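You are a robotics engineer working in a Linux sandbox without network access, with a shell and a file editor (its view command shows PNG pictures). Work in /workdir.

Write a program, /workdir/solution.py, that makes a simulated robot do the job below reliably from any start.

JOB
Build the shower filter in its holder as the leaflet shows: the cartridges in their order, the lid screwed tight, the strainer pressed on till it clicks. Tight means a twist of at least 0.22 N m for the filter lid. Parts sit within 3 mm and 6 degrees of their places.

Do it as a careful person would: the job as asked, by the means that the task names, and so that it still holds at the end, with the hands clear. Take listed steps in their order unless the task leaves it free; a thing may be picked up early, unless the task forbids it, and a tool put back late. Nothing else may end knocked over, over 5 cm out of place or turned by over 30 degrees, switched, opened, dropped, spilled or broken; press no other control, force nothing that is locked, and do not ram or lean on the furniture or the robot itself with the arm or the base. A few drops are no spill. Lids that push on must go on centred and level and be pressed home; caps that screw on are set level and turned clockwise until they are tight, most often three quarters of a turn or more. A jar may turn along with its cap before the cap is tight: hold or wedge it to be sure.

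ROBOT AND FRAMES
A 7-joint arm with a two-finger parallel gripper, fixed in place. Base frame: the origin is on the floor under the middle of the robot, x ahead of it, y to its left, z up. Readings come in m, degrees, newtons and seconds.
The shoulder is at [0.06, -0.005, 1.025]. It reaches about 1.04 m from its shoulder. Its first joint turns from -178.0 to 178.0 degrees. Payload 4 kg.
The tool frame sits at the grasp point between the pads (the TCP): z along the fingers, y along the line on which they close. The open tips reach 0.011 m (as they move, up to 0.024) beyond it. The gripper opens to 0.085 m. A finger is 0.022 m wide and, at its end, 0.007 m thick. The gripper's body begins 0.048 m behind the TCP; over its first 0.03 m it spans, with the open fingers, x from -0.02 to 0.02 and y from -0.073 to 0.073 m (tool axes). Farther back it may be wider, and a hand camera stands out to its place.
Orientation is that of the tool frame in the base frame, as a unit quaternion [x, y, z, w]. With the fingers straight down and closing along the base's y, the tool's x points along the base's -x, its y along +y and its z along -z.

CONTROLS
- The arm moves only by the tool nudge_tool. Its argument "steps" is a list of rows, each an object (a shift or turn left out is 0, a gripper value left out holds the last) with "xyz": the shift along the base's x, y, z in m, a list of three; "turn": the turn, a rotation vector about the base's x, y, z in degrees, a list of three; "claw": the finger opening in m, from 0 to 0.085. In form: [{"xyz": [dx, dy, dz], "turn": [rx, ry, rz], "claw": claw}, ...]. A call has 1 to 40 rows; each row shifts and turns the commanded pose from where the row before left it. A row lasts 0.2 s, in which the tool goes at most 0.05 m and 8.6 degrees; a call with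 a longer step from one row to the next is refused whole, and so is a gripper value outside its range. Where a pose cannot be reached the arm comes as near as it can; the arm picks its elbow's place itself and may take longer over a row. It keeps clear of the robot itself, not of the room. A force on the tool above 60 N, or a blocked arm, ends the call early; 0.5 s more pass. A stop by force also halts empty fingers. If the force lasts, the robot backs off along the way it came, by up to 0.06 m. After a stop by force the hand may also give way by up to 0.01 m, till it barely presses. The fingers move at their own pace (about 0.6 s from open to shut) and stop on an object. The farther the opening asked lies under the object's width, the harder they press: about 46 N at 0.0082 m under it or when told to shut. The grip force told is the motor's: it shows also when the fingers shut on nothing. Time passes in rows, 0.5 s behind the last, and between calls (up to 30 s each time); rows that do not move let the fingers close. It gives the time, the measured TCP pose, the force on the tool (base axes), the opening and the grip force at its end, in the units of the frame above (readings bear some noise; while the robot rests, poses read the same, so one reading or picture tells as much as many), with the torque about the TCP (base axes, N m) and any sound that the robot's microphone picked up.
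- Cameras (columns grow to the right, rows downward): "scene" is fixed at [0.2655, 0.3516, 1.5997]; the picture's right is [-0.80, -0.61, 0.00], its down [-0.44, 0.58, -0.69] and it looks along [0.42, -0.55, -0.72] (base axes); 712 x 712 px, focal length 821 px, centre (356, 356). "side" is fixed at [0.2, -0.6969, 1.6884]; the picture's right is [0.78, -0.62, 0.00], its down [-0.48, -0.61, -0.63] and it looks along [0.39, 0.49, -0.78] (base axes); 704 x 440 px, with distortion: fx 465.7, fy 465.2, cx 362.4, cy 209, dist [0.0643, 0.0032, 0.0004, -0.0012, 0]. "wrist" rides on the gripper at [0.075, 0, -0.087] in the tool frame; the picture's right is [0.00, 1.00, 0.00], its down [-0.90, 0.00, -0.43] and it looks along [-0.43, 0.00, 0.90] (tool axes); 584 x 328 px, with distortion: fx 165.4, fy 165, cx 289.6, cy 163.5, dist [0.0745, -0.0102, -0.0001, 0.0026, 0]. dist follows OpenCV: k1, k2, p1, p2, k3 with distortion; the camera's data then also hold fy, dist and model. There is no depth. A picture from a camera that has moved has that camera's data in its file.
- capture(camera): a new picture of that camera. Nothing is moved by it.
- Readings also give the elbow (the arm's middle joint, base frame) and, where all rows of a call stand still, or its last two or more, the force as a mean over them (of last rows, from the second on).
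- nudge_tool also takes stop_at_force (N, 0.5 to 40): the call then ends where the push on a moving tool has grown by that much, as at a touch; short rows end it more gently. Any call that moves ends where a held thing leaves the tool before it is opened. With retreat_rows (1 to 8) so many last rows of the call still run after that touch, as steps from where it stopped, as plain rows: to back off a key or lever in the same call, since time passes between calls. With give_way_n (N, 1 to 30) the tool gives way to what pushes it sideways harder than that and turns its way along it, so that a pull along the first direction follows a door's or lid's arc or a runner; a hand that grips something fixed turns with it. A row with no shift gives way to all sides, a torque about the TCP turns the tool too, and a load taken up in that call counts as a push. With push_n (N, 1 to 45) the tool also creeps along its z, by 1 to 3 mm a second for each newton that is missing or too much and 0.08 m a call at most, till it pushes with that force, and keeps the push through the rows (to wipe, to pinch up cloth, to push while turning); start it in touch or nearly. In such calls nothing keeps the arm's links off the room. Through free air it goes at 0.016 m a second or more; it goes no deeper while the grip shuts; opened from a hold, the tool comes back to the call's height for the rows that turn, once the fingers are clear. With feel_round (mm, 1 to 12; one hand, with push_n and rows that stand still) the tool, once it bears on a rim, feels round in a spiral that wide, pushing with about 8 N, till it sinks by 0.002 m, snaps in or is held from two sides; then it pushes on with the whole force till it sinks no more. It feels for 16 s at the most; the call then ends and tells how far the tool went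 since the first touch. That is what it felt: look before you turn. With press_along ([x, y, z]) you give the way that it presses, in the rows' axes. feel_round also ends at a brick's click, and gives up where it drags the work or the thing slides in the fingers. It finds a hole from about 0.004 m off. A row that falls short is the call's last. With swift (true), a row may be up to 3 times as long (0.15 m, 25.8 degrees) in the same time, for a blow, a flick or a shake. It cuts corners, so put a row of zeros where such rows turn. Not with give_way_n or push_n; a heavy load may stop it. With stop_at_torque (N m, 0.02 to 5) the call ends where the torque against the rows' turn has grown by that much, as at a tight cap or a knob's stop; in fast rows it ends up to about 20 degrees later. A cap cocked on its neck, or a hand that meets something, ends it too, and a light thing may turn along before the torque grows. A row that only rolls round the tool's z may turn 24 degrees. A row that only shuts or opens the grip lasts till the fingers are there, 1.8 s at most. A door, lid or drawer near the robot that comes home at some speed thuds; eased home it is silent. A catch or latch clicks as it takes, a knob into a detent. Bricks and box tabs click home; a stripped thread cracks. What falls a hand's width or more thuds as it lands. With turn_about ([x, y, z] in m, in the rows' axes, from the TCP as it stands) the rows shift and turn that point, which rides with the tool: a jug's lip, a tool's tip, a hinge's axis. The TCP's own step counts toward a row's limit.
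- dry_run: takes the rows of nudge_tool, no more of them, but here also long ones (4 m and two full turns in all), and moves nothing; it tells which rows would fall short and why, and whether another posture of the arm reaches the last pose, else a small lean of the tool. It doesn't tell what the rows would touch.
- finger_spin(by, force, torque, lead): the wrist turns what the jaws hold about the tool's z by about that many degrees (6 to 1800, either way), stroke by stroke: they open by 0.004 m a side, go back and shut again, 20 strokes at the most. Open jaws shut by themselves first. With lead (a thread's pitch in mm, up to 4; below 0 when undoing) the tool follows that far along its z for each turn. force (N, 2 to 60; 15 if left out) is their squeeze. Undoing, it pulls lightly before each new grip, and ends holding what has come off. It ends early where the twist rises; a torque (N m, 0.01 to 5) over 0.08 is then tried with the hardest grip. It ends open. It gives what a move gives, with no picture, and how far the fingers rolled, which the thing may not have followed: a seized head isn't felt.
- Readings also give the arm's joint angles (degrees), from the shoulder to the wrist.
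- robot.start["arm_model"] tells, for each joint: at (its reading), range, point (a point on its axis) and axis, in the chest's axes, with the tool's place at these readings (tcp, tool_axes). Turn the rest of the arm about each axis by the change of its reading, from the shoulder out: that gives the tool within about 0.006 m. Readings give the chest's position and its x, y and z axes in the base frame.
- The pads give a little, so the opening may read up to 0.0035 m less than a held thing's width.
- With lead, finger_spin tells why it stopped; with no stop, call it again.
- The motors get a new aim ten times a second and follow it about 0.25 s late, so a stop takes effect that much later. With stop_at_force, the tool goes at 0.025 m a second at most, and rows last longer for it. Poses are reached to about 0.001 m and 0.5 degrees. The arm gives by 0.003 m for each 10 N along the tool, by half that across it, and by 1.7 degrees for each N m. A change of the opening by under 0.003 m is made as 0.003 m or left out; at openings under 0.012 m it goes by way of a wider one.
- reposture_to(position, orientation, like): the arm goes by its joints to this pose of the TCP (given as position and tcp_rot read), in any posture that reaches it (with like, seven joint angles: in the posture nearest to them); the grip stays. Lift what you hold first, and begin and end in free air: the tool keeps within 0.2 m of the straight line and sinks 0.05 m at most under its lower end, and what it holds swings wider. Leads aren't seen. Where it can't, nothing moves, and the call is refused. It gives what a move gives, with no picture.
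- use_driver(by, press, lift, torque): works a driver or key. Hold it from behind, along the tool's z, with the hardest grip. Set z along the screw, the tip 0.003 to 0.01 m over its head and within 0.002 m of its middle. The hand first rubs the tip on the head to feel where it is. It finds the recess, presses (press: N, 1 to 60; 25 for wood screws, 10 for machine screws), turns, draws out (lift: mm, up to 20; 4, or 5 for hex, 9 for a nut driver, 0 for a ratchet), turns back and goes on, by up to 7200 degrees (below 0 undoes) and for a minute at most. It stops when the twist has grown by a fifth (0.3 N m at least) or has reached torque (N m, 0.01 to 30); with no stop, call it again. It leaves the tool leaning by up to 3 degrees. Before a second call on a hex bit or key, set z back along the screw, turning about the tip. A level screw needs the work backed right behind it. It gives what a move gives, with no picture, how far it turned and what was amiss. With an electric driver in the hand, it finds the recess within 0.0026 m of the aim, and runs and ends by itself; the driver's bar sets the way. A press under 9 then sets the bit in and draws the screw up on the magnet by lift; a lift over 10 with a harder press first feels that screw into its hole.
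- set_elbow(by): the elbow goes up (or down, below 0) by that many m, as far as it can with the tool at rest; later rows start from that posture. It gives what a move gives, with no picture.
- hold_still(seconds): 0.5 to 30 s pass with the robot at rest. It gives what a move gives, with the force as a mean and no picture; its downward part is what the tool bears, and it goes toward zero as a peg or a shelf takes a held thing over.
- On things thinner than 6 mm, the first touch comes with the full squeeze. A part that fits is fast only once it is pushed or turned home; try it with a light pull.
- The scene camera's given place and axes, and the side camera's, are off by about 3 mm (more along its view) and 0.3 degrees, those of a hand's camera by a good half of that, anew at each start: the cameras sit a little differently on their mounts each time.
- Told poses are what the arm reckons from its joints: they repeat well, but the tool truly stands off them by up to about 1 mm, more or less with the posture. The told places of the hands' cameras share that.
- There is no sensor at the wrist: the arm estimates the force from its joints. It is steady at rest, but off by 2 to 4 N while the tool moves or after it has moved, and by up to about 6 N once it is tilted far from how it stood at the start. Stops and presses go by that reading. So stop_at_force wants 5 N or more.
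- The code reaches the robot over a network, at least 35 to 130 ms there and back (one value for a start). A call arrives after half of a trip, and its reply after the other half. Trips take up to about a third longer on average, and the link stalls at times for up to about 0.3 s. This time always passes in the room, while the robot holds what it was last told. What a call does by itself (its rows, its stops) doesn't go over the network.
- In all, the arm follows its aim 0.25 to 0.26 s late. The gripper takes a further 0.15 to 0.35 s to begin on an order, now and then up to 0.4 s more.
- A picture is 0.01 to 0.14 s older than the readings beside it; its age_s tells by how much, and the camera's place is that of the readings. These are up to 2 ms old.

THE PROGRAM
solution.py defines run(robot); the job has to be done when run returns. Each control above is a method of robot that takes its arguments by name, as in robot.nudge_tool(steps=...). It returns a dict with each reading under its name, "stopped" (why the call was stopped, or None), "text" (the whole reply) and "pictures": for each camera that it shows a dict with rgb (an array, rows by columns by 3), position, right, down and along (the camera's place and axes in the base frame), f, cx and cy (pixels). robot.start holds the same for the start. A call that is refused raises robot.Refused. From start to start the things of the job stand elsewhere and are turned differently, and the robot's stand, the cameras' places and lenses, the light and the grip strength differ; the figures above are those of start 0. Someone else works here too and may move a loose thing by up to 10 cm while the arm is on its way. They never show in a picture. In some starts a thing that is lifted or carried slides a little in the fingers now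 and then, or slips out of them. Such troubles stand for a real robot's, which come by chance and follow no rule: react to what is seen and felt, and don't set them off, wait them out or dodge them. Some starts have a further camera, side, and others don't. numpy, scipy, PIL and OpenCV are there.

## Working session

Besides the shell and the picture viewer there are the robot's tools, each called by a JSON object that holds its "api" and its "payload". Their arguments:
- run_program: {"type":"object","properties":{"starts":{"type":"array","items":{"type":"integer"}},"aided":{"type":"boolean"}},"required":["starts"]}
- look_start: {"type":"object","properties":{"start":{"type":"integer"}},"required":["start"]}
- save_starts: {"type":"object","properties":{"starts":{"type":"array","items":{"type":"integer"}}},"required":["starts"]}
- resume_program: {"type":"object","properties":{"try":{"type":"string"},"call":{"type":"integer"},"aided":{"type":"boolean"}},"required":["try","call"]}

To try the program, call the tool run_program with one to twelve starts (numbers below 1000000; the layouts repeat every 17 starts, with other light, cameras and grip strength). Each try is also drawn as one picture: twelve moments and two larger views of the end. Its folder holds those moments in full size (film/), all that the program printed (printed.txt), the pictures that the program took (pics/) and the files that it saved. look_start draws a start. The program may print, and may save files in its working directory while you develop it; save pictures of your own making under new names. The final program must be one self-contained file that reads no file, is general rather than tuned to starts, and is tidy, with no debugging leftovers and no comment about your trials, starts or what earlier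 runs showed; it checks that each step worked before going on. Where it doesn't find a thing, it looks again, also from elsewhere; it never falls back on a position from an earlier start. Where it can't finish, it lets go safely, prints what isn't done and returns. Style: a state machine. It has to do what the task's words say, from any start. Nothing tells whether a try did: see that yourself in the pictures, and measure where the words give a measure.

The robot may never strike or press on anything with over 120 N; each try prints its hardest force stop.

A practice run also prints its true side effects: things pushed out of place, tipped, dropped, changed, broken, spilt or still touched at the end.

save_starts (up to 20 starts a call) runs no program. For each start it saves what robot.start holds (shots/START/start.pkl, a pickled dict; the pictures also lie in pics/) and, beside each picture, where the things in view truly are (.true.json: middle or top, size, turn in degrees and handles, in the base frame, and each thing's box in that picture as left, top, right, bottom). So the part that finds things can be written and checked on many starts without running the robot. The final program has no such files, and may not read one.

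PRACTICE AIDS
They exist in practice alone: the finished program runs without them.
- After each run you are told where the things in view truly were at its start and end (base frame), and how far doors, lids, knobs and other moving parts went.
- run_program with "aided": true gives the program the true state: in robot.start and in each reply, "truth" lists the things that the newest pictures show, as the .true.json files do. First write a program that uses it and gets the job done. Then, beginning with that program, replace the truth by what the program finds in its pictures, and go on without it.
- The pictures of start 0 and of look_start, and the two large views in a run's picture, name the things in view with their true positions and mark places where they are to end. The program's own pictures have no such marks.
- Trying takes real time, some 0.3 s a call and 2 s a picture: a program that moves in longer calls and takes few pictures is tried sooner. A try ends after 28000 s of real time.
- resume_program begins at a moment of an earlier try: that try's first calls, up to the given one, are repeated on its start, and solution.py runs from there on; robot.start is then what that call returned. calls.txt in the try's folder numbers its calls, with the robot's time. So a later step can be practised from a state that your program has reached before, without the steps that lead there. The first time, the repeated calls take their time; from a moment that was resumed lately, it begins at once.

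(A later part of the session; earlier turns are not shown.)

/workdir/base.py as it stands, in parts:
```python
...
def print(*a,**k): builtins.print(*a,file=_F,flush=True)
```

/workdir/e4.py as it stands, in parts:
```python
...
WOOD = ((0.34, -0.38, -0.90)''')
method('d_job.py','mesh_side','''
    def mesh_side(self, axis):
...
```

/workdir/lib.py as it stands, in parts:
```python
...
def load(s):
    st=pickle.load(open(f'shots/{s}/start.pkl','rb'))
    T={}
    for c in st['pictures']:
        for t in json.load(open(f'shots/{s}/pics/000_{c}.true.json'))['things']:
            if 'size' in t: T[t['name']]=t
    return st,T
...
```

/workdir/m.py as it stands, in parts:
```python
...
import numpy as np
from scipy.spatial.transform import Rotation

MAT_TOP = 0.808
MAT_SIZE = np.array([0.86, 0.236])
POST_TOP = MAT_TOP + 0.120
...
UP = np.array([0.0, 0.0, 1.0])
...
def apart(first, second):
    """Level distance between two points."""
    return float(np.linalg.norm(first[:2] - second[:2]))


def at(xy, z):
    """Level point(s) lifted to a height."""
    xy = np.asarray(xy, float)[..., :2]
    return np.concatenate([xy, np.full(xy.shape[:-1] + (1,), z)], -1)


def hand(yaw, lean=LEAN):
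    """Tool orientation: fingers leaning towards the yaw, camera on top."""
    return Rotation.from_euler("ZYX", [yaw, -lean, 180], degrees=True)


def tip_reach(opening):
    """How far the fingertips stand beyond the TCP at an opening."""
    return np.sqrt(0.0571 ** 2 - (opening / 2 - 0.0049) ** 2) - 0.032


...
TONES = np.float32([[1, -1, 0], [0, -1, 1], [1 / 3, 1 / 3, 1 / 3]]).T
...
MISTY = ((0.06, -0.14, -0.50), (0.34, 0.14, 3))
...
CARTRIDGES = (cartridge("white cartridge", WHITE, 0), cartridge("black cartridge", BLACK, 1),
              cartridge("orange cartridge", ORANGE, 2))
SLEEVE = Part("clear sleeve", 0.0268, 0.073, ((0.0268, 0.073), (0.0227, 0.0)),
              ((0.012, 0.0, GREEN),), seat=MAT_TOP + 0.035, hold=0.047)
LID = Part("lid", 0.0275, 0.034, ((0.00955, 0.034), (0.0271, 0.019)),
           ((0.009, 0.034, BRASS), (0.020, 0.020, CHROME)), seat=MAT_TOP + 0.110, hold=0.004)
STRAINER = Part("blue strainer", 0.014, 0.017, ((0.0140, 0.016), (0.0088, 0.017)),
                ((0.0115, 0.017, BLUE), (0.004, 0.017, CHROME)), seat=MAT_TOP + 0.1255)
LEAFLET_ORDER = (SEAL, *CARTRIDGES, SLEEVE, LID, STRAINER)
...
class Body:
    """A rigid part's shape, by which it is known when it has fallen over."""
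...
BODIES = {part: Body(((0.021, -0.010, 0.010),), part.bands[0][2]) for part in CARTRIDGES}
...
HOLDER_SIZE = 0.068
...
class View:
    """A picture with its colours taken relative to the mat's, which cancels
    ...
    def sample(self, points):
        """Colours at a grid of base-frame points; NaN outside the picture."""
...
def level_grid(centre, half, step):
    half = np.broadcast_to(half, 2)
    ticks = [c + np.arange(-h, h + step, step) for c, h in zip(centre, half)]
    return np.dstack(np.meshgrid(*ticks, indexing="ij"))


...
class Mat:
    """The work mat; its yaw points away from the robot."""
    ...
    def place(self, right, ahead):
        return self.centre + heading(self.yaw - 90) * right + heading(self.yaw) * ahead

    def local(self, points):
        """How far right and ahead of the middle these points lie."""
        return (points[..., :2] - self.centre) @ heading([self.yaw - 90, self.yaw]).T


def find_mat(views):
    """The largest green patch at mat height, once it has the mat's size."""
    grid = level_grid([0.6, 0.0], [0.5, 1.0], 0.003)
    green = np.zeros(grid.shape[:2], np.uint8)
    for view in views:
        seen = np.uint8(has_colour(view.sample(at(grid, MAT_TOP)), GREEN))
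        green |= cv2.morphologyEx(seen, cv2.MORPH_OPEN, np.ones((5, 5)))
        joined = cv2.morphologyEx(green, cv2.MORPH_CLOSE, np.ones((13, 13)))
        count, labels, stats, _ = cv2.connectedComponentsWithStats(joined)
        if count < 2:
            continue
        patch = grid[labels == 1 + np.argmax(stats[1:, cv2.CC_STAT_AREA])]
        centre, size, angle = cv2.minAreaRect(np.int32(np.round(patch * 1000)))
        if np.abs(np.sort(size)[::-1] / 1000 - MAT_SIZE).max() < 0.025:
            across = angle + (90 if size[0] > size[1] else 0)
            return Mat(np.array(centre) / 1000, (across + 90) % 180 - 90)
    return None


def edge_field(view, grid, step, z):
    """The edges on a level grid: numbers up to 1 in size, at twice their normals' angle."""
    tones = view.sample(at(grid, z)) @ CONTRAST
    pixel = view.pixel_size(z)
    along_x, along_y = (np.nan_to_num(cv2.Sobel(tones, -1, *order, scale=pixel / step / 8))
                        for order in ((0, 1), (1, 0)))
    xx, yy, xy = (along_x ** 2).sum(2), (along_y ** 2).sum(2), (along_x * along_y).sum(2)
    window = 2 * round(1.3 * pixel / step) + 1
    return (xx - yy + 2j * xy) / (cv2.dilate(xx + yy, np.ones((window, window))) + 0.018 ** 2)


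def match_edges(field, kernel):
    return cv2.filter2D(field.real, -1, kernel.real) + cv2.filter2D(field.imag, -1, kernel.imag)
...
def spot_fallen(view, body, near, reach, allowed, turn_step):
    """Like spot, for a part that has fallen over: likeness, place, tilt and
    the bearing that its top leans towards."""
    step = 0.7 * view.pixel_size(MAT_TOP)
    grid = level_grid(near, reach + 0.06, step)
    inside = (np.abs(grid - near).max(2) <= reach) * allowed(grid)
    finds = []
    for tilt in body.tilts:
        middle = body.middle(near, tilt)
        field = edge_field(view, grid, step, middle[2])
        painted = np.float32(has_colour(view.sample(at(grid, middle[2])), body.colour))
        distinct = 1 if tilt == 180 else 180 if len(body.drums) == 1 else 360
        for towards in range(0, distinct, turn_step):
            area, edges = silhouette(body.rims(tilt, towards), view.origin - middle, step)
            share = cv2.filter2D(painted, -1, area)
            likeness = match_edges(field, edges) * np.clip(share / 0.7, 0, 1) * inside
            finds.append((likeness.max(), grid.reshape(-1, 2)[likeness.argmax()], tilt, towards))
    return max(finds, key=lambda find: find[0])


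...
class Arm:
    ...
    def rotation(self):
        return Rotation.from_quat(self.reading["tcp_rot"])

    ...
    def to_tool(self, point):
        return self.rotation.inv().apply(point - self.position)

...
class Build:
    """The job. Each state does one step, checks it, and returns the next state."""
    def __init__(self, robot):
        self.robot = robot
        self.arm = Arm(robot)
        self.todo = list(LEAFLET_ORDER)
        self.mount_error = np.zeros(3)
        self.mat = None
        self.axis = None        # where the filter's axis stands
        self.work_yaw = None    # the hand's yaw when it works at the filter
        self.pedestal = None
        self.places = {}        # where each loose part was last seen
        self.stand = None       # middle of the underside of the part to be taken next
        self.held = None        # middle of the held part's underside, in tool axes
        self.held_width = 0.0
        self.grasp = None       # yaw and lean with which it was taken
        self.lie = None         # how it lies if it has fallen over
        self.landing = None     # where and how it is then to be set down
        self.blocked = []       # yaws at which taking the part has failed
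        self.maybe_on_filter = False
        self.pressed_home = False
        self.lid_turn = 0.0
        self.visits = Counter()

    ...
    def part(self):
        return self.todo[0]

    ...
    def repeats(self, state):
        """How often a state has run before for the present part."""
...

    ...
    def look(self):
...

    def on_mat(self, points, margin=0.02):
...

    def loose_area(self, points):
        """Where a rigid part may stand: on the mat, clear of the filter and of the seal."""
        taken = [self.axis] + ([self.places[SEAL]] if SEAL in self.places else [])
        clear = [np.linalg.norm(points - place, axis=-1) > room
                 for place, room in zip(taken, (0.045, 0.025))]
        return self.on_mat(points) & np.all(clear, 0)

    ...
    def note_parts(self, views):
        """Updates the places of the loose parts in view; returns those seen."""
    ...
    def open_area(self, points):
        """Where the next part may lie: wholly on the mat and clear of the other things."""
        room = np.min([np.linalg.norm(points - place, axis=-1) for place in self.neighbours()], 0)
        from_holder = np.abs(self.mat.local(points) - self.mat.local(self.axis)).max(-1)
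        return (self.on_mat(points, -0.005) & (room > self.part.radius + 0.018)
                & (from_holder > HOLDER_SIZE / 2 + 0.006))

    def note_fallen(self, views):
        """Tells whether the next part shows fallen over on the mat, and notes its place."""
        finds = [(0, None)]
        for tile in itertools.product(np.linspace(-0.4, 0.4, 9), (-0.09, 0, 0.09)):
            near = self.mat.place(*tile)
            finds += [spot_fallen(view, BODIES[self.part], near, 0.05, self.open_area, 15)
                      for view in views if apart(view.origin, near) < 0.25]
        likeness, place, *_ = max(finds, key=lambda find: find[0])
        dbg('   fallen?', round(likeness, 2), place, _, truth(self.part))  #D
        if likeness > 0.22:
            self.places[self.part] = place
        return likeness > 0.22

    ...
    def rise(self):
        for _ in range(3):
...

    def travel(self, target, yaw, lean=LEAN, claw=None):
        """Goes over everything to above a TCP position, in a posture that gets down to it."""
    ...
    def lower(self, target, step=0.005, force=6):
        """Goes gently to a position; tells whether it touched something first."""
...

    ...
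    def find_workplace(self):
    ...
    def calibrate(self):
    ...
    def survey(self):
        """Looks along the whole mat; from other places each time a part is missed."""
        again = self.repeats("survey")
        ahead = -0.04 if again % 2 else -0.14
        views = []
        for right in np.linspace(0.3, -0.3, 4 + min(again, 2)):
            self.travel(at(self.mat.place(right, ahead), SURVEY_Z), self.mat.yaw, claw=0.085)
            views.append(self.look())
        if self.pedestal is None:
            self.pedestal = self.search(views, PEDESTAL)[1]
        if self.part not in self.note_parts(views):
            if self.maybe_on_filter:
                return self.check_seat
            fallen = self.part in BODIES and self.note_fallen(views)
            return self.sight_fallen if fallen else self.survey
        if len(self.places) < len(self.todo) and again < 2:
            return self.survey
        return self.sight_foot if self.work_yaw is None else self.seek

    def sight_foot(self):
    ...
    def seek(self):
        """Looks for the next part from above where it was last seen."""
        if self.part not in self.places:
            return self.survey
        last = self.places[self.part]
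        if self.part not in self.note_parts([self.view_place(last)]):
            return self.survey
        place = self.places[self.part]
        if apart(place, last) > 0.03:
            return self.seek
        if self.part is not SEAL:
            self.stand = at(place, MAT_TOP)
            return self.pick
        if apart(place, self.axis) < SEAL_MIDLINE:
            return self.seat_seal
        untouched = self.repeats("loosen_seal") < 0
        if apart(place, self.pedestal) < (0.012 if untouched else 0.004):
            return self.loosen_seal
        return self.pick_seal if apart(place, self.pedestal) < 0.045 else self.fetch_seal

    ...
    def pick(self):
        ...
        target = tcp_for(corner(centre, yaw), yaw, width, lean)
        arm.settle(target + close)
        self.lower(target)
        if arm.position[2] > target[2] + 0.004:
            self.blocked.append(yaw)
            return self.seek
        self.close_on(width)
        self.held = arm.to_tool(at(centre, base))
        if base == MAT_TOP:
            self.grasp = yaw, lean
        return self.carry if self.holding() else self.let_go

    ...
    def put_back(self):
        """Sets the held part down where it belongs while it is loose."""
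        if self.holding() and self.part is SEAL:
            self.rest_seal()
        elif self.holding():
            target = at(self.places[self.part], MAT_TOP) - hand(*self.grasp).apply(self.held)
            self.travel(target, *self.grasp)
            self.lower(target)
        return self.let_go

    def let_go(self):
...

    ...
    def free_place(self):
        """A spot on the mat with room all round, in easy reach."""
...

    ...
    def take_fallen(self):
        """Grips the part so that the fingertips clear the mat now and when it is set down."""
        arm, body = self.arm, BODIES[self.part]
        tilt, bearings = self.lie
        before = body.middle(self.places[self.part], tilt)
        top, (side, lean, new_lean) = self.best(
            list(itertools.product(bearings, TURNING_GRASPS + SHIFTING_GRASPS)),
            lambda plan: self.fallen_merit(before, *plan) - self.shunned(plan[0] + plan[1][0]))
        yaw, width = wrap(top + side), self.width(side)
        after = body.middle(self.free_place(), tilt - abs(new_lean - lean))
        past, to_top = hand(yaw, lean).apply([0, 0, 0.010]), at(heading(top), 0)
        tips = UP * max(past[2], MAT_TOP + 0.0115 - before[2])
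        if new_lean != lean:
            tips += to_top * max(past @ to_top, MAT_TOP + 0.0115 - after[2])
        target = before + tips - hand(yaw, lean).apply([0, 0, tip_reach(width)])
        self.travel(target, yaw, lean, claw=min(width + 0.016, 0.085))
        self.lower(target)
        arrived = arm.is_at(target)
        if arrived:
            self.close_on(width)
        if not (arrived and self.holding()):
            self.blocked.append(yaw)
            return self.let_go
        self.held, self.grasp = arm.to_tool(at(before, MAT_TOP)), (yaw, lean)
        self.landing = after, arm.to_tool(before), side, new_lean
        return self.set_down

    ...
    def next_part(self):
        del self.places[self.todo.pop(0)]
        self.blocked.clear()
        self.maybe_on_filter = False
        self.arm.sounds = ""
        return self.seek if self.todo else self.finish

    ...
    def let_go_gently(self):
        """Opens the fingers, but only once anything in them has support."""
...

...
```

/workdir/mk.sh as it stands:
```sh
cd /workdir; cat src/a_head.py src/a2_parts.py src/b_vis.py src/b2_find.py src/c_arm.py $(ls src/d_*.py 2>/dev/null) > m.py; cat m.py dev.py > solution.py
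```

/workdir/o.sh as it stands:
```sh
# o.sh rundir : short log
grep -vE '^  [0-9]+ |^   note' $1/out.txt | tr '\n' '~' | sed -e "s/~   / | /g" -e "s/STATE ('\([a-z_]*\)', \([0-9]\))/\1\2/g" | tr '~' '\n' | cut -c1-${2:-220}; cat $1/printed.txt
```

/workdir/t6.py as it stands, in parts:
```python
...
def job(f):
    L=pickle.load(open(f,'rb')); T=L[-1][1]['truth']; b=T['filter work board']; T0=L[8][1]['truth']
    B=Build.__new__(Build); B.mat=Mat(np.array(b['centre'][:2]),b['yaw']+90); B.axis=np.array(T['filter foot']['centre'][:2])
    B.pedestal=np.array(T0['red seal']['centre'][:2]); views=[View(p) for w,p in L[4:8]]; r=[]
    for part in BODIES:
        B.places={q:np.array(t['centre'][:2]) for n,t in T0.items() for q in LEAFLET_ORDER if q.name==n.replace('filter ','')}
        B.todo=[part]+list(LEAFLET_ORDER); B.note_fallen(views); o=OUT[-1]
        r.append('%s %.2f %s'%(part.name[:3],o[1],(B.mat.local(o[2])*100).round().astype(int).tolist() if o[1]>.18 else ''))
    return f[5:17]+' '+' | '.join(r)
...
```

View /tmp/tables.png

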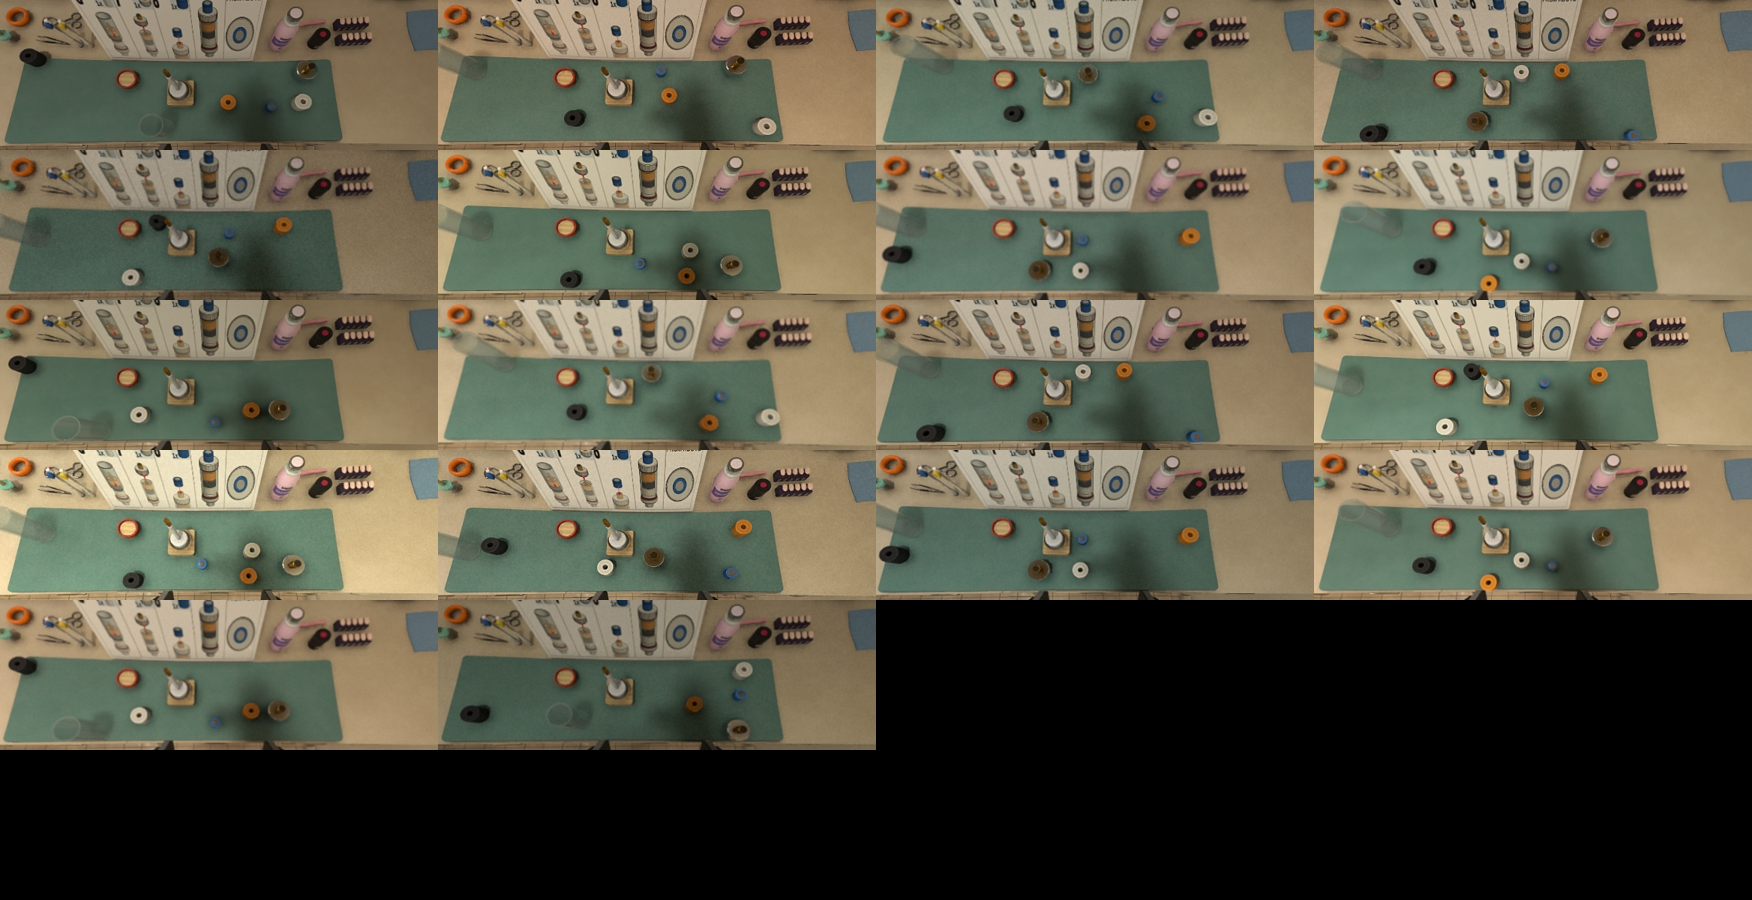

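```bash
cd /workdir && cat > t7.py <<'E'
import json,numpy as np,sys,glob
exec(open('m.py').read())
def dbg(*a): print(*a)
def truth(p): return ''
def pic(d,n):
    p=json.load(open(f'{d}/pics/{n}_wrist.json')); p['rgb']=cv2.imread(f'{d}/pics/{n}_wrist.png')[...,::-1]; return View(p)
d='runs/049_start402'
A=[pic(d,n) for n in ('015','018','021','025')]; Bv=[pic(d,n) for n in ('343','346','349','352')]
for a,b in zip(A,Bv): print(a.origin,b.origin)
mat=Mat(np.array([.558,-.079]),1)
grid=level_grid(mat.centre,[0.25,0.65],0.002)
rows=[]
for a,b in zip(A,Bv):
    sa,sb=(v.sample(at(grid,MAT_TOP+.02)) for v in (a,b))
    diff=np.nan_to_num(np.linalg.norm((np.log(sb)-np.log(sa))@(TONES*[2,2,1]),axis=2))
    chroma=np.nan_to_num(np.linalg.norm((np.log(sb)-np.log(sa))@(TONES[:,:2]),axis=2))
    im=np.hstack([np.nan_to_num(sb)[::-1,::-1,::-1]*[70,80,60],np.dstack([diff[::-1,::-1]*500]*3),np.dstack([chroma[::-1,::-1]*1500]*3)])
    rows.append(np.clip(im,0,255))
cv2.imwrite('/tmp/chg.png',np.vstack(rows).astype(np.uint8))
v=pic(d,'339')
for col in (MISTY,((0.06,-0.25,-.5),(.45,.14,3)),((-3,-3,-3),(3,3,3))):
    for vv in (v,Bv[3]):
        print(spot_fallen(vv,Body(BODIES[SLEEVE].drums,col),np.array([.689,.297]),.03,lambda g:1,4))
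for q in ([.689,.297],[.705,.297],[.66,.297],[.6,.45],[.6,.25]):
    print(q,(np.log(v.sample(at(level_grid(q,.005,.001),.834)))@TONES).mean((0,1)))
E
python3 t7.py
```

```text
[ 0.4353 -0.3792  1.1536] [ 0.4358 -0.3796  1.1524]
[ 0.4315 -0.1812  1.1522] [ 0.4305 -0.1816  1.1527]
[0.4276 0.0194 1.1529] [0.4271 0.0201 1.1521]
[0.4241 0.2213 1.1533] [0.4242 0.2202 1.1525]
(np.float64(0.4992861747741699), array([0.68852297, 0.29652297]), 90, 168)
(np.float64(0.2916165590286255), array([0.6893948, 0.2973948]), 90, 168)
(np.float64(0.4992861747741699), array([0.68852297, 0.29652297]), 90, 168)
(np.float64(0.2916165590286255), array([0.6893948, 0.2973948]), 90, 168)
(np.float64(0.4992861747741699), array([0.68852297, 0.29652297]), 90, 168)
(np.float64(0.2916165590286255), array([0.6893948, 0.2973948]), 90, 168)
[0.689, 0.297] [0.2023401  0.05138158 0.23120396]
[0.705, 0.297] [0.20396216 0.05929833 0.21077158]
[0.66, 0.297] [0.18009448 0.05017991 0.11936666]
[0.6, 0.45] [ 0.33739573 -0.09508733  0.49320945]
[0.6, 0.25] [-0.00580804 -0.02073879 -0.14969052]
```

View /tmp/chg.png

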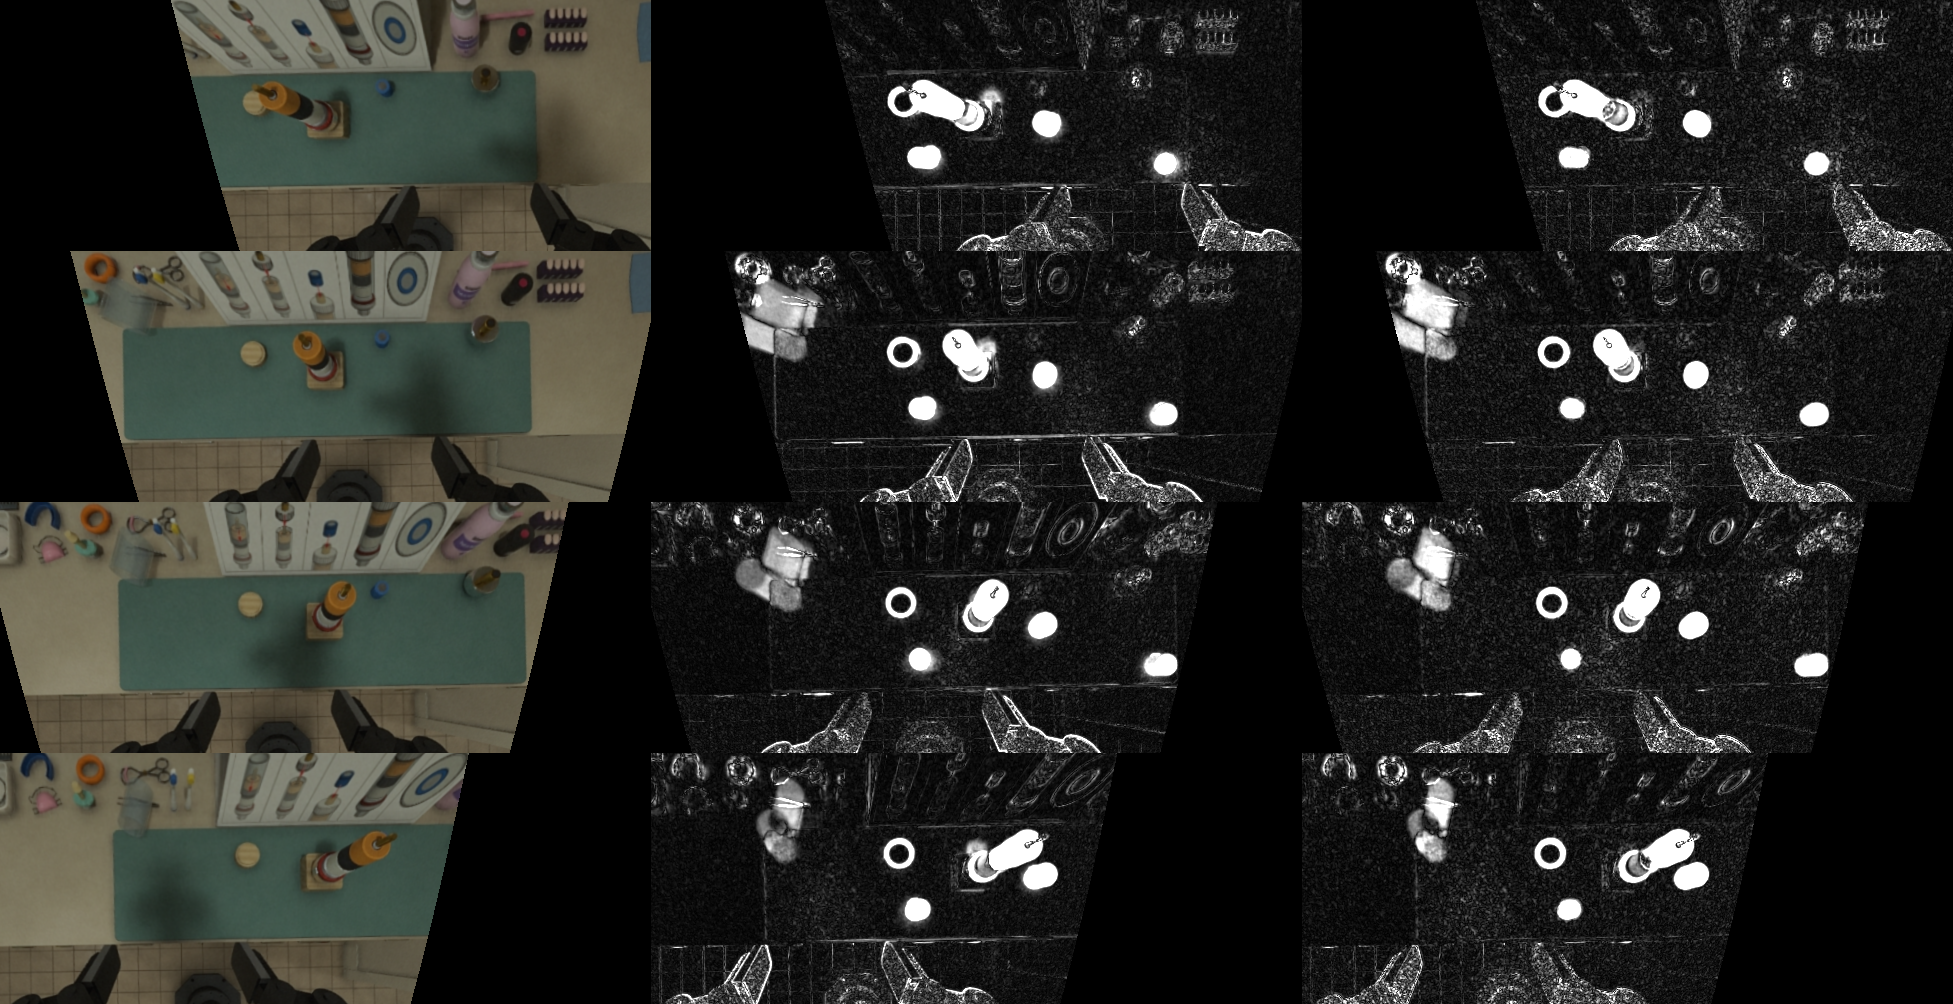

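```bash
cd /workdir && cp -r src src_v2 && cat ed.py && python3 - <<'E'
def sub(f,a,b):
    s=open('src/'+f).read(); assert s.count(a)==1,(a,s.count(a)); open('src/'+f,'w').write(s.replace(a,b))
sub('a_head.py','from scipy.spatial.transform','from scipy.interpolate import RegularGridInterpolator\nfrom scipy.spatial.transform')
sub('a_head.py','MAT_TOP = 0.808\n','BENCH_TOP = 0.800\nMAT_TOP = BENCH_TOP + 0.008\n')
sub('b_vis.py','''    return None
''','''    return None


def changed_area(mat, earlier, later):
    """A test for points on and round the mat: whether their colour differs
    between two rounds of views from the same places."""
    rights, aheads = np.arange(-0.65, 0.65, 0.003), np.arange(-0.11, 0.16, 0.003)
    grid = at(mat.place(rights[:, None, None], aheads[:, None]), MAT_TOP + 0.012)
    change = 0
    for before, now in zip(earlier, later):
        shift = np.nan_to_num(np.log(now.sample(grid) / before.sample(grid)) @ TONES[:, :2])
        change = np.maximum(change, np.linalg.norm(cv2.blur(shift, (5, 5)), axis=2))
    change_at = RegularGridInterpolator((rights, aheads), change, "nearest", bounds_error=False)
    return lambda points: change_at(mat.local(points)) > 0.06
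''')
f='d_job.py'
sub(f,'''        self.places = {}        # where each loose part was last seen
''','''        self.first_views = None
        self.changed = None     # tells where the bench looks different from those views
        self.places = {}        # where each loose part was last seen
''')
sub(f,'''    def loose_area(self, points):
        """Where a rigid part may stand: on the mat, clear of the filter and of the seal."""
''','''    def ground(self, place):
        return MAT_TOP if self.on_mat(place, 0.005) else BENCH_TOP

    def loose_area(self, points):
        """Where a rigid part may stand: on the mat or where something new shows
        beside it, and clear of the filter and of the seal."""
''')
sub(f,'return self.on_mat(points) & np.all(clear, 0)','return (self.on_mat(points) | self.changed(points)) & np.all(clear, 0)')
sub(f,'"""Where the next part may lie: wholly on the mat and clear of the other things."""','"""Like loose_area, for the next part if it has fallen over."""')
sub(f,'''        return (self.on_mat(points, -0.005) & (room > self.part.radius + 0.018)
                & (from_holder > HOLDER_SIZE / 2 + 0.006))''','''        return ((self.on_mat(points, -0.005) | self.changed(points))
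                & (room > self.part.radius + 0.018) & (from_holder > HOLDER_SIZE / 2 + 0.006))''')
sub(f,'''shows fallen over on the mat, and notes its place."""
        finds = [(0, None)]
        for tile in itertools.product(np.linspace(-0.4, 0.4, 9), (-0.09, 0, 0.09)):
            near = self.mat.place(*tile)
            finds += [spot_fallen(view, BODIES[self.part], near, 0.05, self.open_area, 15)
                      for view in views if apart(view.origin, near) < 0.25]
''','''shows fallen over, and notes its place."""
        finds = []
        for tile in itertools.product(np.linspace(-0.6, 0.6, 13), (-0.08, 0.015, 0.11)):
            near = self.mat.place(*tile)
            reach = max(0.25, min(apart(view.origin, near) for view in views))
            finds += [spot_fallen(view, BODIES[self.part], near, 0.05, self.open_area, 15)
                      for view in views if apart(view.origin, near) <= reach]
''')
sub(f,'''        again = self.repeats("survey")
        ahead = -0.04 if again % 2 else -0.14
        views = []
        for right in np.linspace(0.3, -0.3, 4 + min(again, 2)):
''','''        again = self.repeats("survey")
        ahead = -0.04 if again % 2 else -0.14
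        views = []
        for right in np.linspace(0.3, -0.3, (4, 5, 6, 6)[again % 4]):
''')
sub(f,'''        if self.pedestal is None:
''','''        self.first_views = self.first_views or views
        if again % 4 == 0:
            self.changed = changed_area(self.mat, self.first_views, views)
        if self.pedestal is None:
''')
sub(f,'self.stand = at(place, MAT_TOP)','self.stand = at(place, self.ground(place))')
sub(f,'if base == MAT_TOP:','if base <= MAT_TOP:')
sub(f,'''            target = at(self.places[self.part], MAT_TOP) - hand(*self.grasp).apply(self.held)
''','''            place = self.places[self.part]
            target = at(place, self.ground(place)) - hand(*self.grasp).apply(self.held)
''')
sub(f,'''        target = before + tips - hand(yaw, lean).apply([0, 0, tip_reach(width)])
''','''        ground = self.ground(before)
        middle = before + (ground - MAT_TOP) * UP
        target = middle + tips - hand(yaw, lean).apply([0, 0, tip_reach(width)])
''')
sub(f,'arm.to_tool(at(before, MAT_TOP)), (yaw, lean)','arm.to_tool(at(middle, ground)), (yaw, lean)')
sub(f,'self.landing = after, arm.to_tool(before), side','self.landing = after, arm.to_tool(middle), side')
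sub('b2_find.py','''    finds = []
    for tilt in body.tilts:
''','''    finds = [(0, near, 0, 0)]
    for tilt in body.tilts if inside.any() else ():
''')
E
sh mk.sh; cp final_v2.py solution.py
cat > t8.py <<'E'
import json,numpy as np,sys,glob,time,pickle
exec(open('m.py').read())
def dbg(*a): print(*a)
def truth(p): return ''
def pic(d,n):
    p=json.load(open(f'{d}/pics/{n}_wrist.json')); p['rgb']=cv2.imread(f'{d}/pics/{n}_wrist.png')[...,::-1]; return View(p)
d='runs/049_start402'
A=[pic(d,n) for n in ('015','018','021','025')]; Bv=[pic(d,n) for n in ('343','346','349','352')]; C=[pic(d,n) for n in ('371','374','377','380','383')]
B=Build.__new__(Build); B.mat=Mat(np.array([.558,-.079]),1); B.axis=np.array([.573,-.079]); B.pedestal=np.array([.611,.071])
B.todo=[SLEEVE,LID,STRAINER]; B.places={}
t=time.time(); B.changed=changed_area(B.mat,A,Bv); print(time.time()-t)
for V in (Bv,C):
    t=time.time(); print(B.note_parts(V) and time.time()-t); t=time.time(); print(B.note_fallen(V),time.time()-t)
# change maps of logged runs that surveyed twice
ims=[]
for f in sorted(glob.glob('runs/04[0-5]_*/log.pkl')+glob.glob('runs/050*/log.pkl')):
    L=pickle.load(open(f,'rb')); rounds=[]; prev=None
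    for w,p in L:
        if w.startswith('survey'):
            if prev!=w: rounds.append([])
            rounds[-1].append(p)
        prev=w
    T=L[-1][1]['truth']
    if len(rounds)<2 or 'filter work board' not in T: continue
    b=T['filter work board']; mat=Mat(np.array(b['centre'][:2]),b['yaw']+90)
    a,c=[[View(p) for p in r[:4]] for r in rounds[:2]]
    if max(np.linalg.norm(x.origin-y.origin) for x,y in zip(a,c))>.02: continue
    g=mat.place(np.arange(-.68,.68,.003)[None,:,None],np.arange(.22,-.14,-.003)[:,None,None])
    ch=changed_area(mat,a,c)(g); half=g.shape[1]//2
    im=np.hstack([c[3].sample(at(g,MAT_TOP))[:,:half],c[0].sample(at(g,MAT_TOP))[:,half:]])
    im=np.clip(np.nan_to_num(im)[...,::-1]*[70,80,60],0,255); im[ch,2]=255; ims.append(im); print(f,ch.mean().round(3))
ims=ims[:15]; ims+=[ims[0]*0]*(-len(ims)%3)
cv2.imwrite('/tmp/chg.png',np.vstack([np.hstack(ims[i:i+3]) for i in range(0,len(ims),3)]).astype(np.uint8))
E
python3 t8.py
```

```text
def sub(f,a,b):
    s=open('src/'+f).read(); assert s.count(a)==1,(s.count(a),a); open('src/'+f,'w').write(s.replace(a,b))
def method(f,name,new):
    import re
    s=open('src/'+f).read(); m=re.search(r'^( *)def %s\('%name,s,re.M); ind=len(m.group(1))
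    e=re.compile(r'\n+(?= {0,%d}\S)|\n*\Z'%ind).search(s,s.index('\n',m.end()))
    open('src/'+f,'w').write(s[:m.start()]+new.strip('\n')+s[e.start():])
0.016352415084838867
   note clear sleeve 0.2 [0.572 0.019]
   note lid 0.5 [ 0.653 -0.398]
   note blue strainer 0.69 [ 0.639 -0.193]
2.933812141418457
   fallen? 0.31 [0.68659448 0.29596374] [90, 165] 
True 3.2142574787139893
   note clear sleeve 0.23 [ 0.628 -0.097]
   note lid 0.47 [ 0.653 -0.399]
   note blue strainer 0.71 [ 0.639 -0.193]
3.500950336456299
   fallen? 0.33 [0.68809225 0.29744627] [90, 165] 
True 4.39165186882019
runs/050_start404/log.pkl 0.117
```

View /tmp/chg.png

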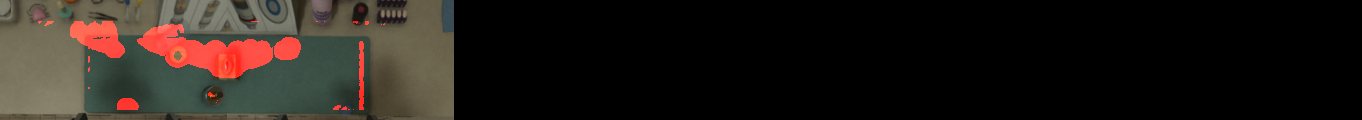

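```bash
cd /workdir && python3 - <<'E'
from ed import sub
f='d_job.py'
sub('b_vis.py','''        change = np.maximum(change, np.linalg.norm(cv2.blur(shift, (5, 5)), axis=2))
''','''        near = np.linalg.norm(grid - now.origin, axis=2) < 0.52
        change = np.maximum(change, near * np.linalg.norm(cv2.blur(shift, (5, 5)), axis=2))
''')
sub(f,'''        self.changed = None     # tells where the bench looks different from those views
''','''        self.changed = None     # once a part is lost: where the bench differs from those views
''')
sub(f,'''    def loose_area(self, points):
        """Where a rigid part may stand: on the mat or where something new shows
        beside it, and clear of the filter and of the seal."""
''','''    def in_bounds(self, points, margin=0.02):
        """On the mat or, once a part is lost, where something new shows beside it."""
        return self.on_mat(points, margin) | (self.changed(points) if self.changed else False)

    def loose_area(self, points):
        """Where a rigid part may stand: clear of the filter and of the seal."""
''')
sub(f,'return (self.on_mat(points) | self.changed(points)) & np.all(clear, 0)','return self.in_bounds(points) & np.all(clear, 0)')
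sub(f,'"""Like loose_area, for the next part if it has fallen over."""','"""Where the next part may lie: clear of all the other things."""')
sub(f,'''        return ((self.on_mat(points, -0.005) | self.changed(points))
                & (room > self.part.radius + 0.018) & (from_holder > HOLDER_SIZE / 2 + 0.006))''','''        return (self.in_bounds(points, -0.005) & (room > self.part.radius + 0.018)
                & (from_holder > HOLDER_SIZE / 2 + 0.006))''')
sub(f,'(4, 5, 6, 6)[again % 4]','(4, 5, 4, 6)[again % 4]')
sub(f,'''        if again % 4 == 0:
''','''        if again and again % 2 == 0:
''')
sub(f,'"""Looks along the whole mat; from other places each time a part is missed."""','"""Looks along the whole mat; every second time from other places."""')
sub(f,'''        self.blocked.clear()
''','''        self.blocked.clear()
        self.changed = None
''')
E
sh mk.sh; python3 t8.py
cat > xe.py <<'E'
# practice harness: lays parts down at and past the mat's edge, then lets the job's states recover them
def _lay(B,part,right,ahead,tip,yaw):
    arm=B.arm; place=B.mat.place(right,ahead); yaw+=B.mat.yaw
    mid_tool=B.held+arm.rotation.inv().apply(UP*part.height/2)
    lean=arm.lean-tip
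    g=MAT_TOP if B.on_mat(place,part.radius) else BENCH_TOP
    z=g+(np.hypot(part.radius,part.height/2)+.002 if tip else part.height/2)
    t=at(place,z)-hand(yaw,lean).apply(mid_tool)
    B.travel(t,yaw,lean); B.lower(t); B.let_go(); B.rise()
def run(robot):
    B=Build(robot); B.find_workplace(); B.calibrate(); B.survey(); B.sight_foot()
    W,K,O=CARTRIDGES
    sets=[[(SLEEVE,-.38,.125,80,0),(SLEEVE,-.48,0.02,80,10),(W,.47,0,0,-20),(STRAINER,.47,-.03,80,-30)],
          [(SLEEVE,-.43,.0,80,80),(K,-.47,0,80,10),(LID,.48,0,0,-20),(O,.44,-.05,0,-20)],
          [(SLEEVE,-.56,.04,80,45),(STRAINER,-.47,0,0,20),(LID,-.48,0,80,30),(W,.47,0,80,-20)]]
    for part,*a in sets[int(round(robot.start['position'][1]*1e4))%3 if SET is None else SET]:
        B.todo=[part]+[p for p in LEAFLET_ORDER if p is not part]
        try:
            for phase in (0,1):
                B.visits.clear(); B.blocked.clear(); B.changed=None; st=B.seek
                for k in range(22):
                    dbg('STATE',(st.__name__,0)); st=st()
                    if st==B.carry: break
                    B.visits[st.__name__,len(B.todo)]+=1
                    if B.repeats('survey')>6: break
                ok=st==B.carry
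                if phase==0:
                    if not ok: break
                    _lay(B,part,*a); B.look(); dbg('DROPPED',part.name,a,truth(part))
                else:
                    B.look(); dbg('RESULT',part.name,ok,truth(part))
                    if ok: B.places[part]=B.free_place(); B.put_back(); B.let_go(); B.rise()
        except Stuck as e: dbg('RESULT stuck',e); B.let_go_gently(); B.rise()
SET=None
E
python3 - <<'E'
import pickle
for s in range(17):
    print(s,int(round(pickle.load(open(f'/workdir/shots/{s}/start.pkl','rb'))['position'][1]*1e4))%3,end='; ')
E
cat m.py xe.py dev.py > solution.py
```

```text
0.01855158805847168
   note clear sleeve 0.2 [0.572 0.019]
   note lid 0.5 [ 0.653 -0.398]
   note blue strainer 0.69 [ 0.639 -0.193]
2.9452624320983887
   fallen? 0.31 [0.68659448 0.29596374] [90, 165] 
True 3.0987517833709717
   note clear sleeve 0.23 [ 0.628 -0.097]
   note lid 0.47 [ 0.653 -0.399]
   note blue strainer 0.71 [ 0.639 -0.193]
3.42635178565979
   fallen? 0.33 [0.68809225 0.29744627] [90, 165] 
True 4.216075897216797
runs/050_start404/log.pkl 0.079
0 1; 1 2; 2 2; 3 2; 4 1; 5 0; 6 2; 7 0; 8 0; 9 0; 10 1; 11 1; 12 2; 13 0; 14 2; 15 1; 16 0; 
```

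```bash
cd /workdir && sed -i "s/B.calibrate(); B.survey()/B.calibrate(); B.visits['survey',7]=1; B.survey()/" xe.py && cat m.py xe.py dev.py > solution.py
```

```text
(no output)
```

{"api": "run_program", "payload": {"starts": [5,4,2], "aided": true}}

```text
start 5: the program ran to its end; ended at 472 s after 283 calls; force stops 0; side effects: sf sleeve on the floor; sf strainer on the floor; picture: runs/051_start5/film.png
truly, at the start (base frame, m): red seal middle [0.615, 0.044, 0.819], turned -88.0 degrees; white filter cartridge middle [0.504, -0.242, 0.818], turned -59.0 degrees; black filter cartridge middle [0.462, -0.015, 0.818], turned -169.0 degrees; orange filter cartridge middle [0.57, -0.519, 0.818], turned -17.0 degrees; clear sleeve middle [0.495, 0.083, 0.844], turned -25.0 degrees; filter lid middle [0.51, -0.342, 0.825], turned -73.0 degrees; blue strainer middle [0.505, -0.148, 0.816], turned -172.0 degrees; filter foot middle [0.58, -0.107, 0.868], turned -88.0 degrees; filter work board middle [0.565, -0.108, 0.812], turned -88.0 degrees
truly, at the end (base frame, m): 
truly, parts that move: dabber dish slides from 0 (shut) to 4 (open) mm: -0 at the start, -0 to -0 on the way, -0 at the end; nail care drawer slides from 0 (shut) to 425 (open) mm: 0 at the start, 0 to 0 on the way, 0 at the end; roller set lid turns from 0 (shut) to 92 (open) degrees: -0 at the start, -0 to -0 on the way, -0 at the end; makeup drawer slides from 0 (shut) to 425 (open) mm: 0 at the start, 0 to 0 on the way, 0 at the end; first aid drawer slides from 0 (shut) to 425 (open) mm: 0 at the start, 0 to 0 on the way, 0 at the end; mirror light button slides from 0 (shut) to 2 (open) mm: -0 at the start, -0 to -0 on the way, -0 at the end; makeup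 mirror head turns from 0 (shut) to 40 (open) degrees: 0 at the start, 0 to 0 on the way, 0 at the end; hair styling drawer slides from 0 (shut) to 425 (open) mm: 0 at the start, 0 to 0 on the way, 0 at the end

start 4: the program ran to its end; ended at 613 s after 310 calls; force stops 0; side effects: sf black on the floor; picture: runs/051_start4/film.png
truly, at the start (base frame, m): red seal middle [0.574, -0.068, 0.819], turned -94.0 degrees; white filter cartridge middle [0.562, -0.557, 0.818], turned 15.0 degrees; black filter cartridge middle [0.481, 0.14, 0.818], turned 133.0 degrees; orange filter cartridge middle [0.475, -0.416, 0.818], turned -11.0 degrees; clear sleeve middle [0.452, -0.102, 0.844], turned -134.0 degrees; filter lid middle [0.398, -0.518, 0.825], turned 96.0 degrees; blue strainer middle [0.494, -0.541, 0.816], turned -111.0 degrees; filter foot middle [0.525, -0.215, 0.868], turned -94.0 degrees; filter work board middle [0.51, -0.214, 0.812], turned -94.0 degrees
truly, at the end (base frame, m): red seal middle [0.574, -0.068, 0.819], turned -94.0 degrees; white filter cartridge middle [0.562, -0.557, 0.818], turned 15.0 degrees; black filter cartridge middle [0.234, 0.369, 0.02], turned 84.0 degrees; orange filter cartridge middle [0.445, -0.363, 0.818], turned -41.0 degrees; clear sleeve middle [0.537, 0.167, 0.835], turned -7.0 degrees; filter lid middle [0.466, 0.012, 0.825], turned 73.0 degrees; blue strainer middle [0.494, -0.541, 0.816], turned -111.0 degrees; filter foot middle [0.525, -0.215, 0.868], turned -94.0 degrees; filter work board middle [0.51, -0.214, 0.812], turned -94.0 degrees; dabber dish middle [0.667, -0.51, 0.89], slid to -0.0 (shut 0.0, open 0.004); polish remover dabber middle [0.667, -0.51, 0.841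], turned -94.0 degrees; filter leaflet middle [0.728, -0.228, 0.933], turned -94.0 degrees; gel pot lid middle [0.66, -0.62, 0.827], turned -94.0 degrees; gel polish pot middle [0.66, -0.62, 0.811], turned -94.0 degrees; nail care drawer middle [0.611, -0.321, 0.659], slid to 0.0 (shut 0.0, open 0.425); wax warmer dial middle [0.811, -0.379, 0.841], turned to 0.0 degrees (shut 0.0, open 140.0)
truly, parts that move: dabber dish slides from 0 (shut) to 4 (open) mm: -0 at the start, -0 to -0 on the way, -0 at the end; nail care drawer slides from 0 (shut) to 425 (open) mm: 0 at the start, 0 to 0 on the way, 0 at the end; wax warmer dial turns from 0 (shut) to 140 (open) degrees: 0 at the start, 0 to 0 on the way, 0 at the end; makeup drawer slides from 0 (shut) to 425 (open) mm: 0 at the start, 0 to 0 on the way, 0 at the end; sanitizer start button slides from 0 (shut) to 2 (open) mm: -0 at the start, -0 to -0 on the way, -0 at the end

start 2: the program ran to its end; ended at 411 s after 229 calls; force stops 0; side effects: sf white on the floor; sf sleeve on the floor; sf lid on the floor; sf sleeve was dropped, not set down; sf lid was dropped, not set down; picture: runs/051_start2/film.png
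truly, at the start (base frame, m): red seal middle [0.628, 0.018, 0.819], turned -95.0 degrees; white filter cartridge middle [0.448, -0.251, 0.818], turned 9.0 degrees; black filter cartridge middle [0.555, -0.032, 0.818], turned 116.0 degrees; orange filter cartridge middle [0.534, -0.434, 0.818], turned 97.0 degrees; clear sleeve middle [0.672, 0.17, 0.844], turned 146.0 degrees; filter lid middle [0.547, -0.349, 0.825], turned 159.0 degrees; blue strainer middle [0.555, -0.516, 0.816], turned 53.0 degrees; filter foot middle [0.575, -0.127, 0.868], turned -95.0 degrees; filter work board middle [0.56, -0.126, 0.812], turned -95.0 degrees; spare toothbrush head middle [0.749, 0.128, 0.838], turned -95.0 degrees; spare toothbrush head middle [0.752, 0.158, 0.838], turned -95.0 degrees
truly, at the end (base frame, m): red seal middle [0.628, 0.018, 0.819], turned -95.0 degrees; white filter cartridge middle [0.381, -0.385, 0.02], turned -20.0 degrees; black filter cartridge middle [0.555, -0.032, 0.818], turned 116.0 degrees; orange filter cartridge middle [0.535, -0.434, 0.818], turned 97.0 degrees; clear sleeve middle [0.469, 0.257, 0.027], turned 176.0 degrees; filter lid middle [0.246, 2.265, 0.028], turned 69.0 degrees; blue strainer middle [0.524, 0.131, 0.816], turned 57.0 degrees; filter foot middle [0.575, -0.127, 0.868], turned -95.0 degrees; filter work board middle [0.56, -0.126, 0.812], turned -95.0 degrees; dabber dish middle [0.71, -0.426, 0.89], slid to -0.0 (shut 0.0, open 0.004); polish remover dabber middle [0.71, -0.426, 0.841], turned -95.0 degrees; gel pot lid middle [0.7, -0.535, 0.827], turned -95.0 degrees; gel polish pot middle [0.7, -0.535, 0.811], turned -95.0 degrees; nail care drawer middle [0.659, -0.235, 0.659], slid to 0.0 (shut 0.0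, open 0.425); first false fingernail middle [0.694, -0.603, 0.82], turned -95.0 degrees; second false fingernail middle [0.693, -0.619, 0.82], turned -95.0 degrees
truly, parts that move: dabber dish slides from 0 (shut) to 4 (open) mm: -0 at the start, -0 to -0 on the way, -0 at the end; nail care drawer slides from 0 (shut) to 425 (open) mm: 0 at the start, 0 to 0 on the way, 0 at the end; wax warmer dial turns from 0 (shut) to 140 (open) degrees: 0 at the start, 0 to 0 on the way, 0 at the end; sanitizer start button slides from 0 (shut) to 2 (open) mm: -0 at the start, -0 to -0 on the way, -0 at the end; makeup drawer slides from 0 (shut) to 425 (open) mm: 0 at the start, 0 to 0 on the way, 0 at the end
```

```bash
cd /workdir && cp final_v2.py solution.py; for d in runs/051_*; do echo == $d; sh o.sh $d 250 | grep -E 'DROPPED|RESULT|fallen|set_down' | sed -e 's/ z0\.[0-9]*//' | cut -c1-170; done
```

```text
== runs/051_start2
RESULT stuck the arm doesn't get where it should
DROPPED blue strainer [-0.47, 0, 0, 20] TRUE [0.603, 0.344] tilt 0 yaw 58.0
survey0 | fallen? 0.0 [0.6017 0.2835] [90, 75] TRUE [0.603, 0.344] tilt 0 yaw 58.0
survey0 | fallen? 0.0 [0.6029 0.2818] [90, 90] TRUE [0.603, 0.344] tilt 0 yaw 58.0
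RESULT blue strainer True TRUE [0.603, 0.344] tilt 0 yaw 58.0
RESULT stuck the arm doesn't get where it should
RESULT stuck the arm doesn't get where it should
== runs/051_start4
RESULT stuck the arm doesn't get where it should
RESULT stuck the arm doesn't get where it should
DROPPED lid [0.48, 0, 0, -20] TRUE [0.479, -0.696] tilt 0 yaw 72.0
survey0 | fallen? 0.28 [0.5357 0.1648] [90, 0] TRUE [0.479, -0.696] tilt 0 yaw 72.0
sight_fallen0 | lies 0.38 [0.5261 0.1592] 90 0 TRUE [0.479, -0.696] tilt 0 yaw 72.0
take_fallen0 | plan (0, (0, 10, 10)) 21.5
survey0 | fallen? 0.35 [0.5313 0.1648] [90, 0] TRUE [0.479, -0.696] tilt 0 yaw 72.0
sight_fallen0 | lies 0.41 [0.5325 0.1713] 90 352 TRUE [0.479, -0.696] tilt 0 yaw 72.0
take_fallen0 | plan (352, (90, 10, 10)) 19.9
RESULT lid True TRUE [0.48, -0.696] tilt 0 yaw 73.0
DROPPED orange cartridge [0.44, -0.05, 0, -20] TRUE [0.432, -0.654] tilt 15 yaw -33.0
RESULT orange cartridge True TRUE [0.434, -0.655] tilt 13 yaw -36.0
== runs/051_start5
RESULT stuck the arm doesn't get where it should
survey0 | fallen? 0.13 [0.67   0.0729] [90, 90] TRUE [0.265, 0.098] z-0.006 tilt 90 yaw -52.0
survey0 | fallen? 0.11 [ 0.6806 -0.1284] [90, 75] TRUE [0.265, 0.098] z-0.006 tilt 90 yaw -52.0
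survey0 | fallen? 0.18 [ 0.678  -0.2822] [90, 105] TRUE [0.265, 0.098] z-0.006 tilt 90 yaw -52.0
survey0 | fallen? 0.11 [0.4726 0.3099] [90, 45] TRUE [0.265, 0.098] z-0.006 tilt 90 yaw -52.0
survey0 | fallen? 0.15 [ 0.679  -0.2813] [90, 105] TRUE [0.265, 0.098] z-0.006 tilt 90 yaw -52.0
survey0 | fallen? 0.12 [ 0.6802 -0.1243] [90, 30] TRUE [0.265, 0.098] z-0.006 tilt 90 yaw -52.0
survey0 | fallen? 0.15 [0.67   0.0728] [90, 90] TRUE [0.265, 0.098] z-0.006 tilt 90 yaw -52.0
DROPPED white cartridge [0.47, 0, 0, -20] TRUE [0.595, -0.587] tilt 0 yaw -93.0
survey0 | fallen? 0.21 [ 0.6882 -0.3475] [90, 45] TRUE [0.595, -0.587] tilt 0 yaw -93.0
survey0 | fallen? 0.16 [0.5063 0.0418] [90, 135] TRUE [0.595, -0.587] tilt 0 yaw -93.0
RESULT white cartridge True TRUE [0.596, -0.587] tilt 0 yaw -93.0
RESULT stuck the arm doesn't get where it should
```

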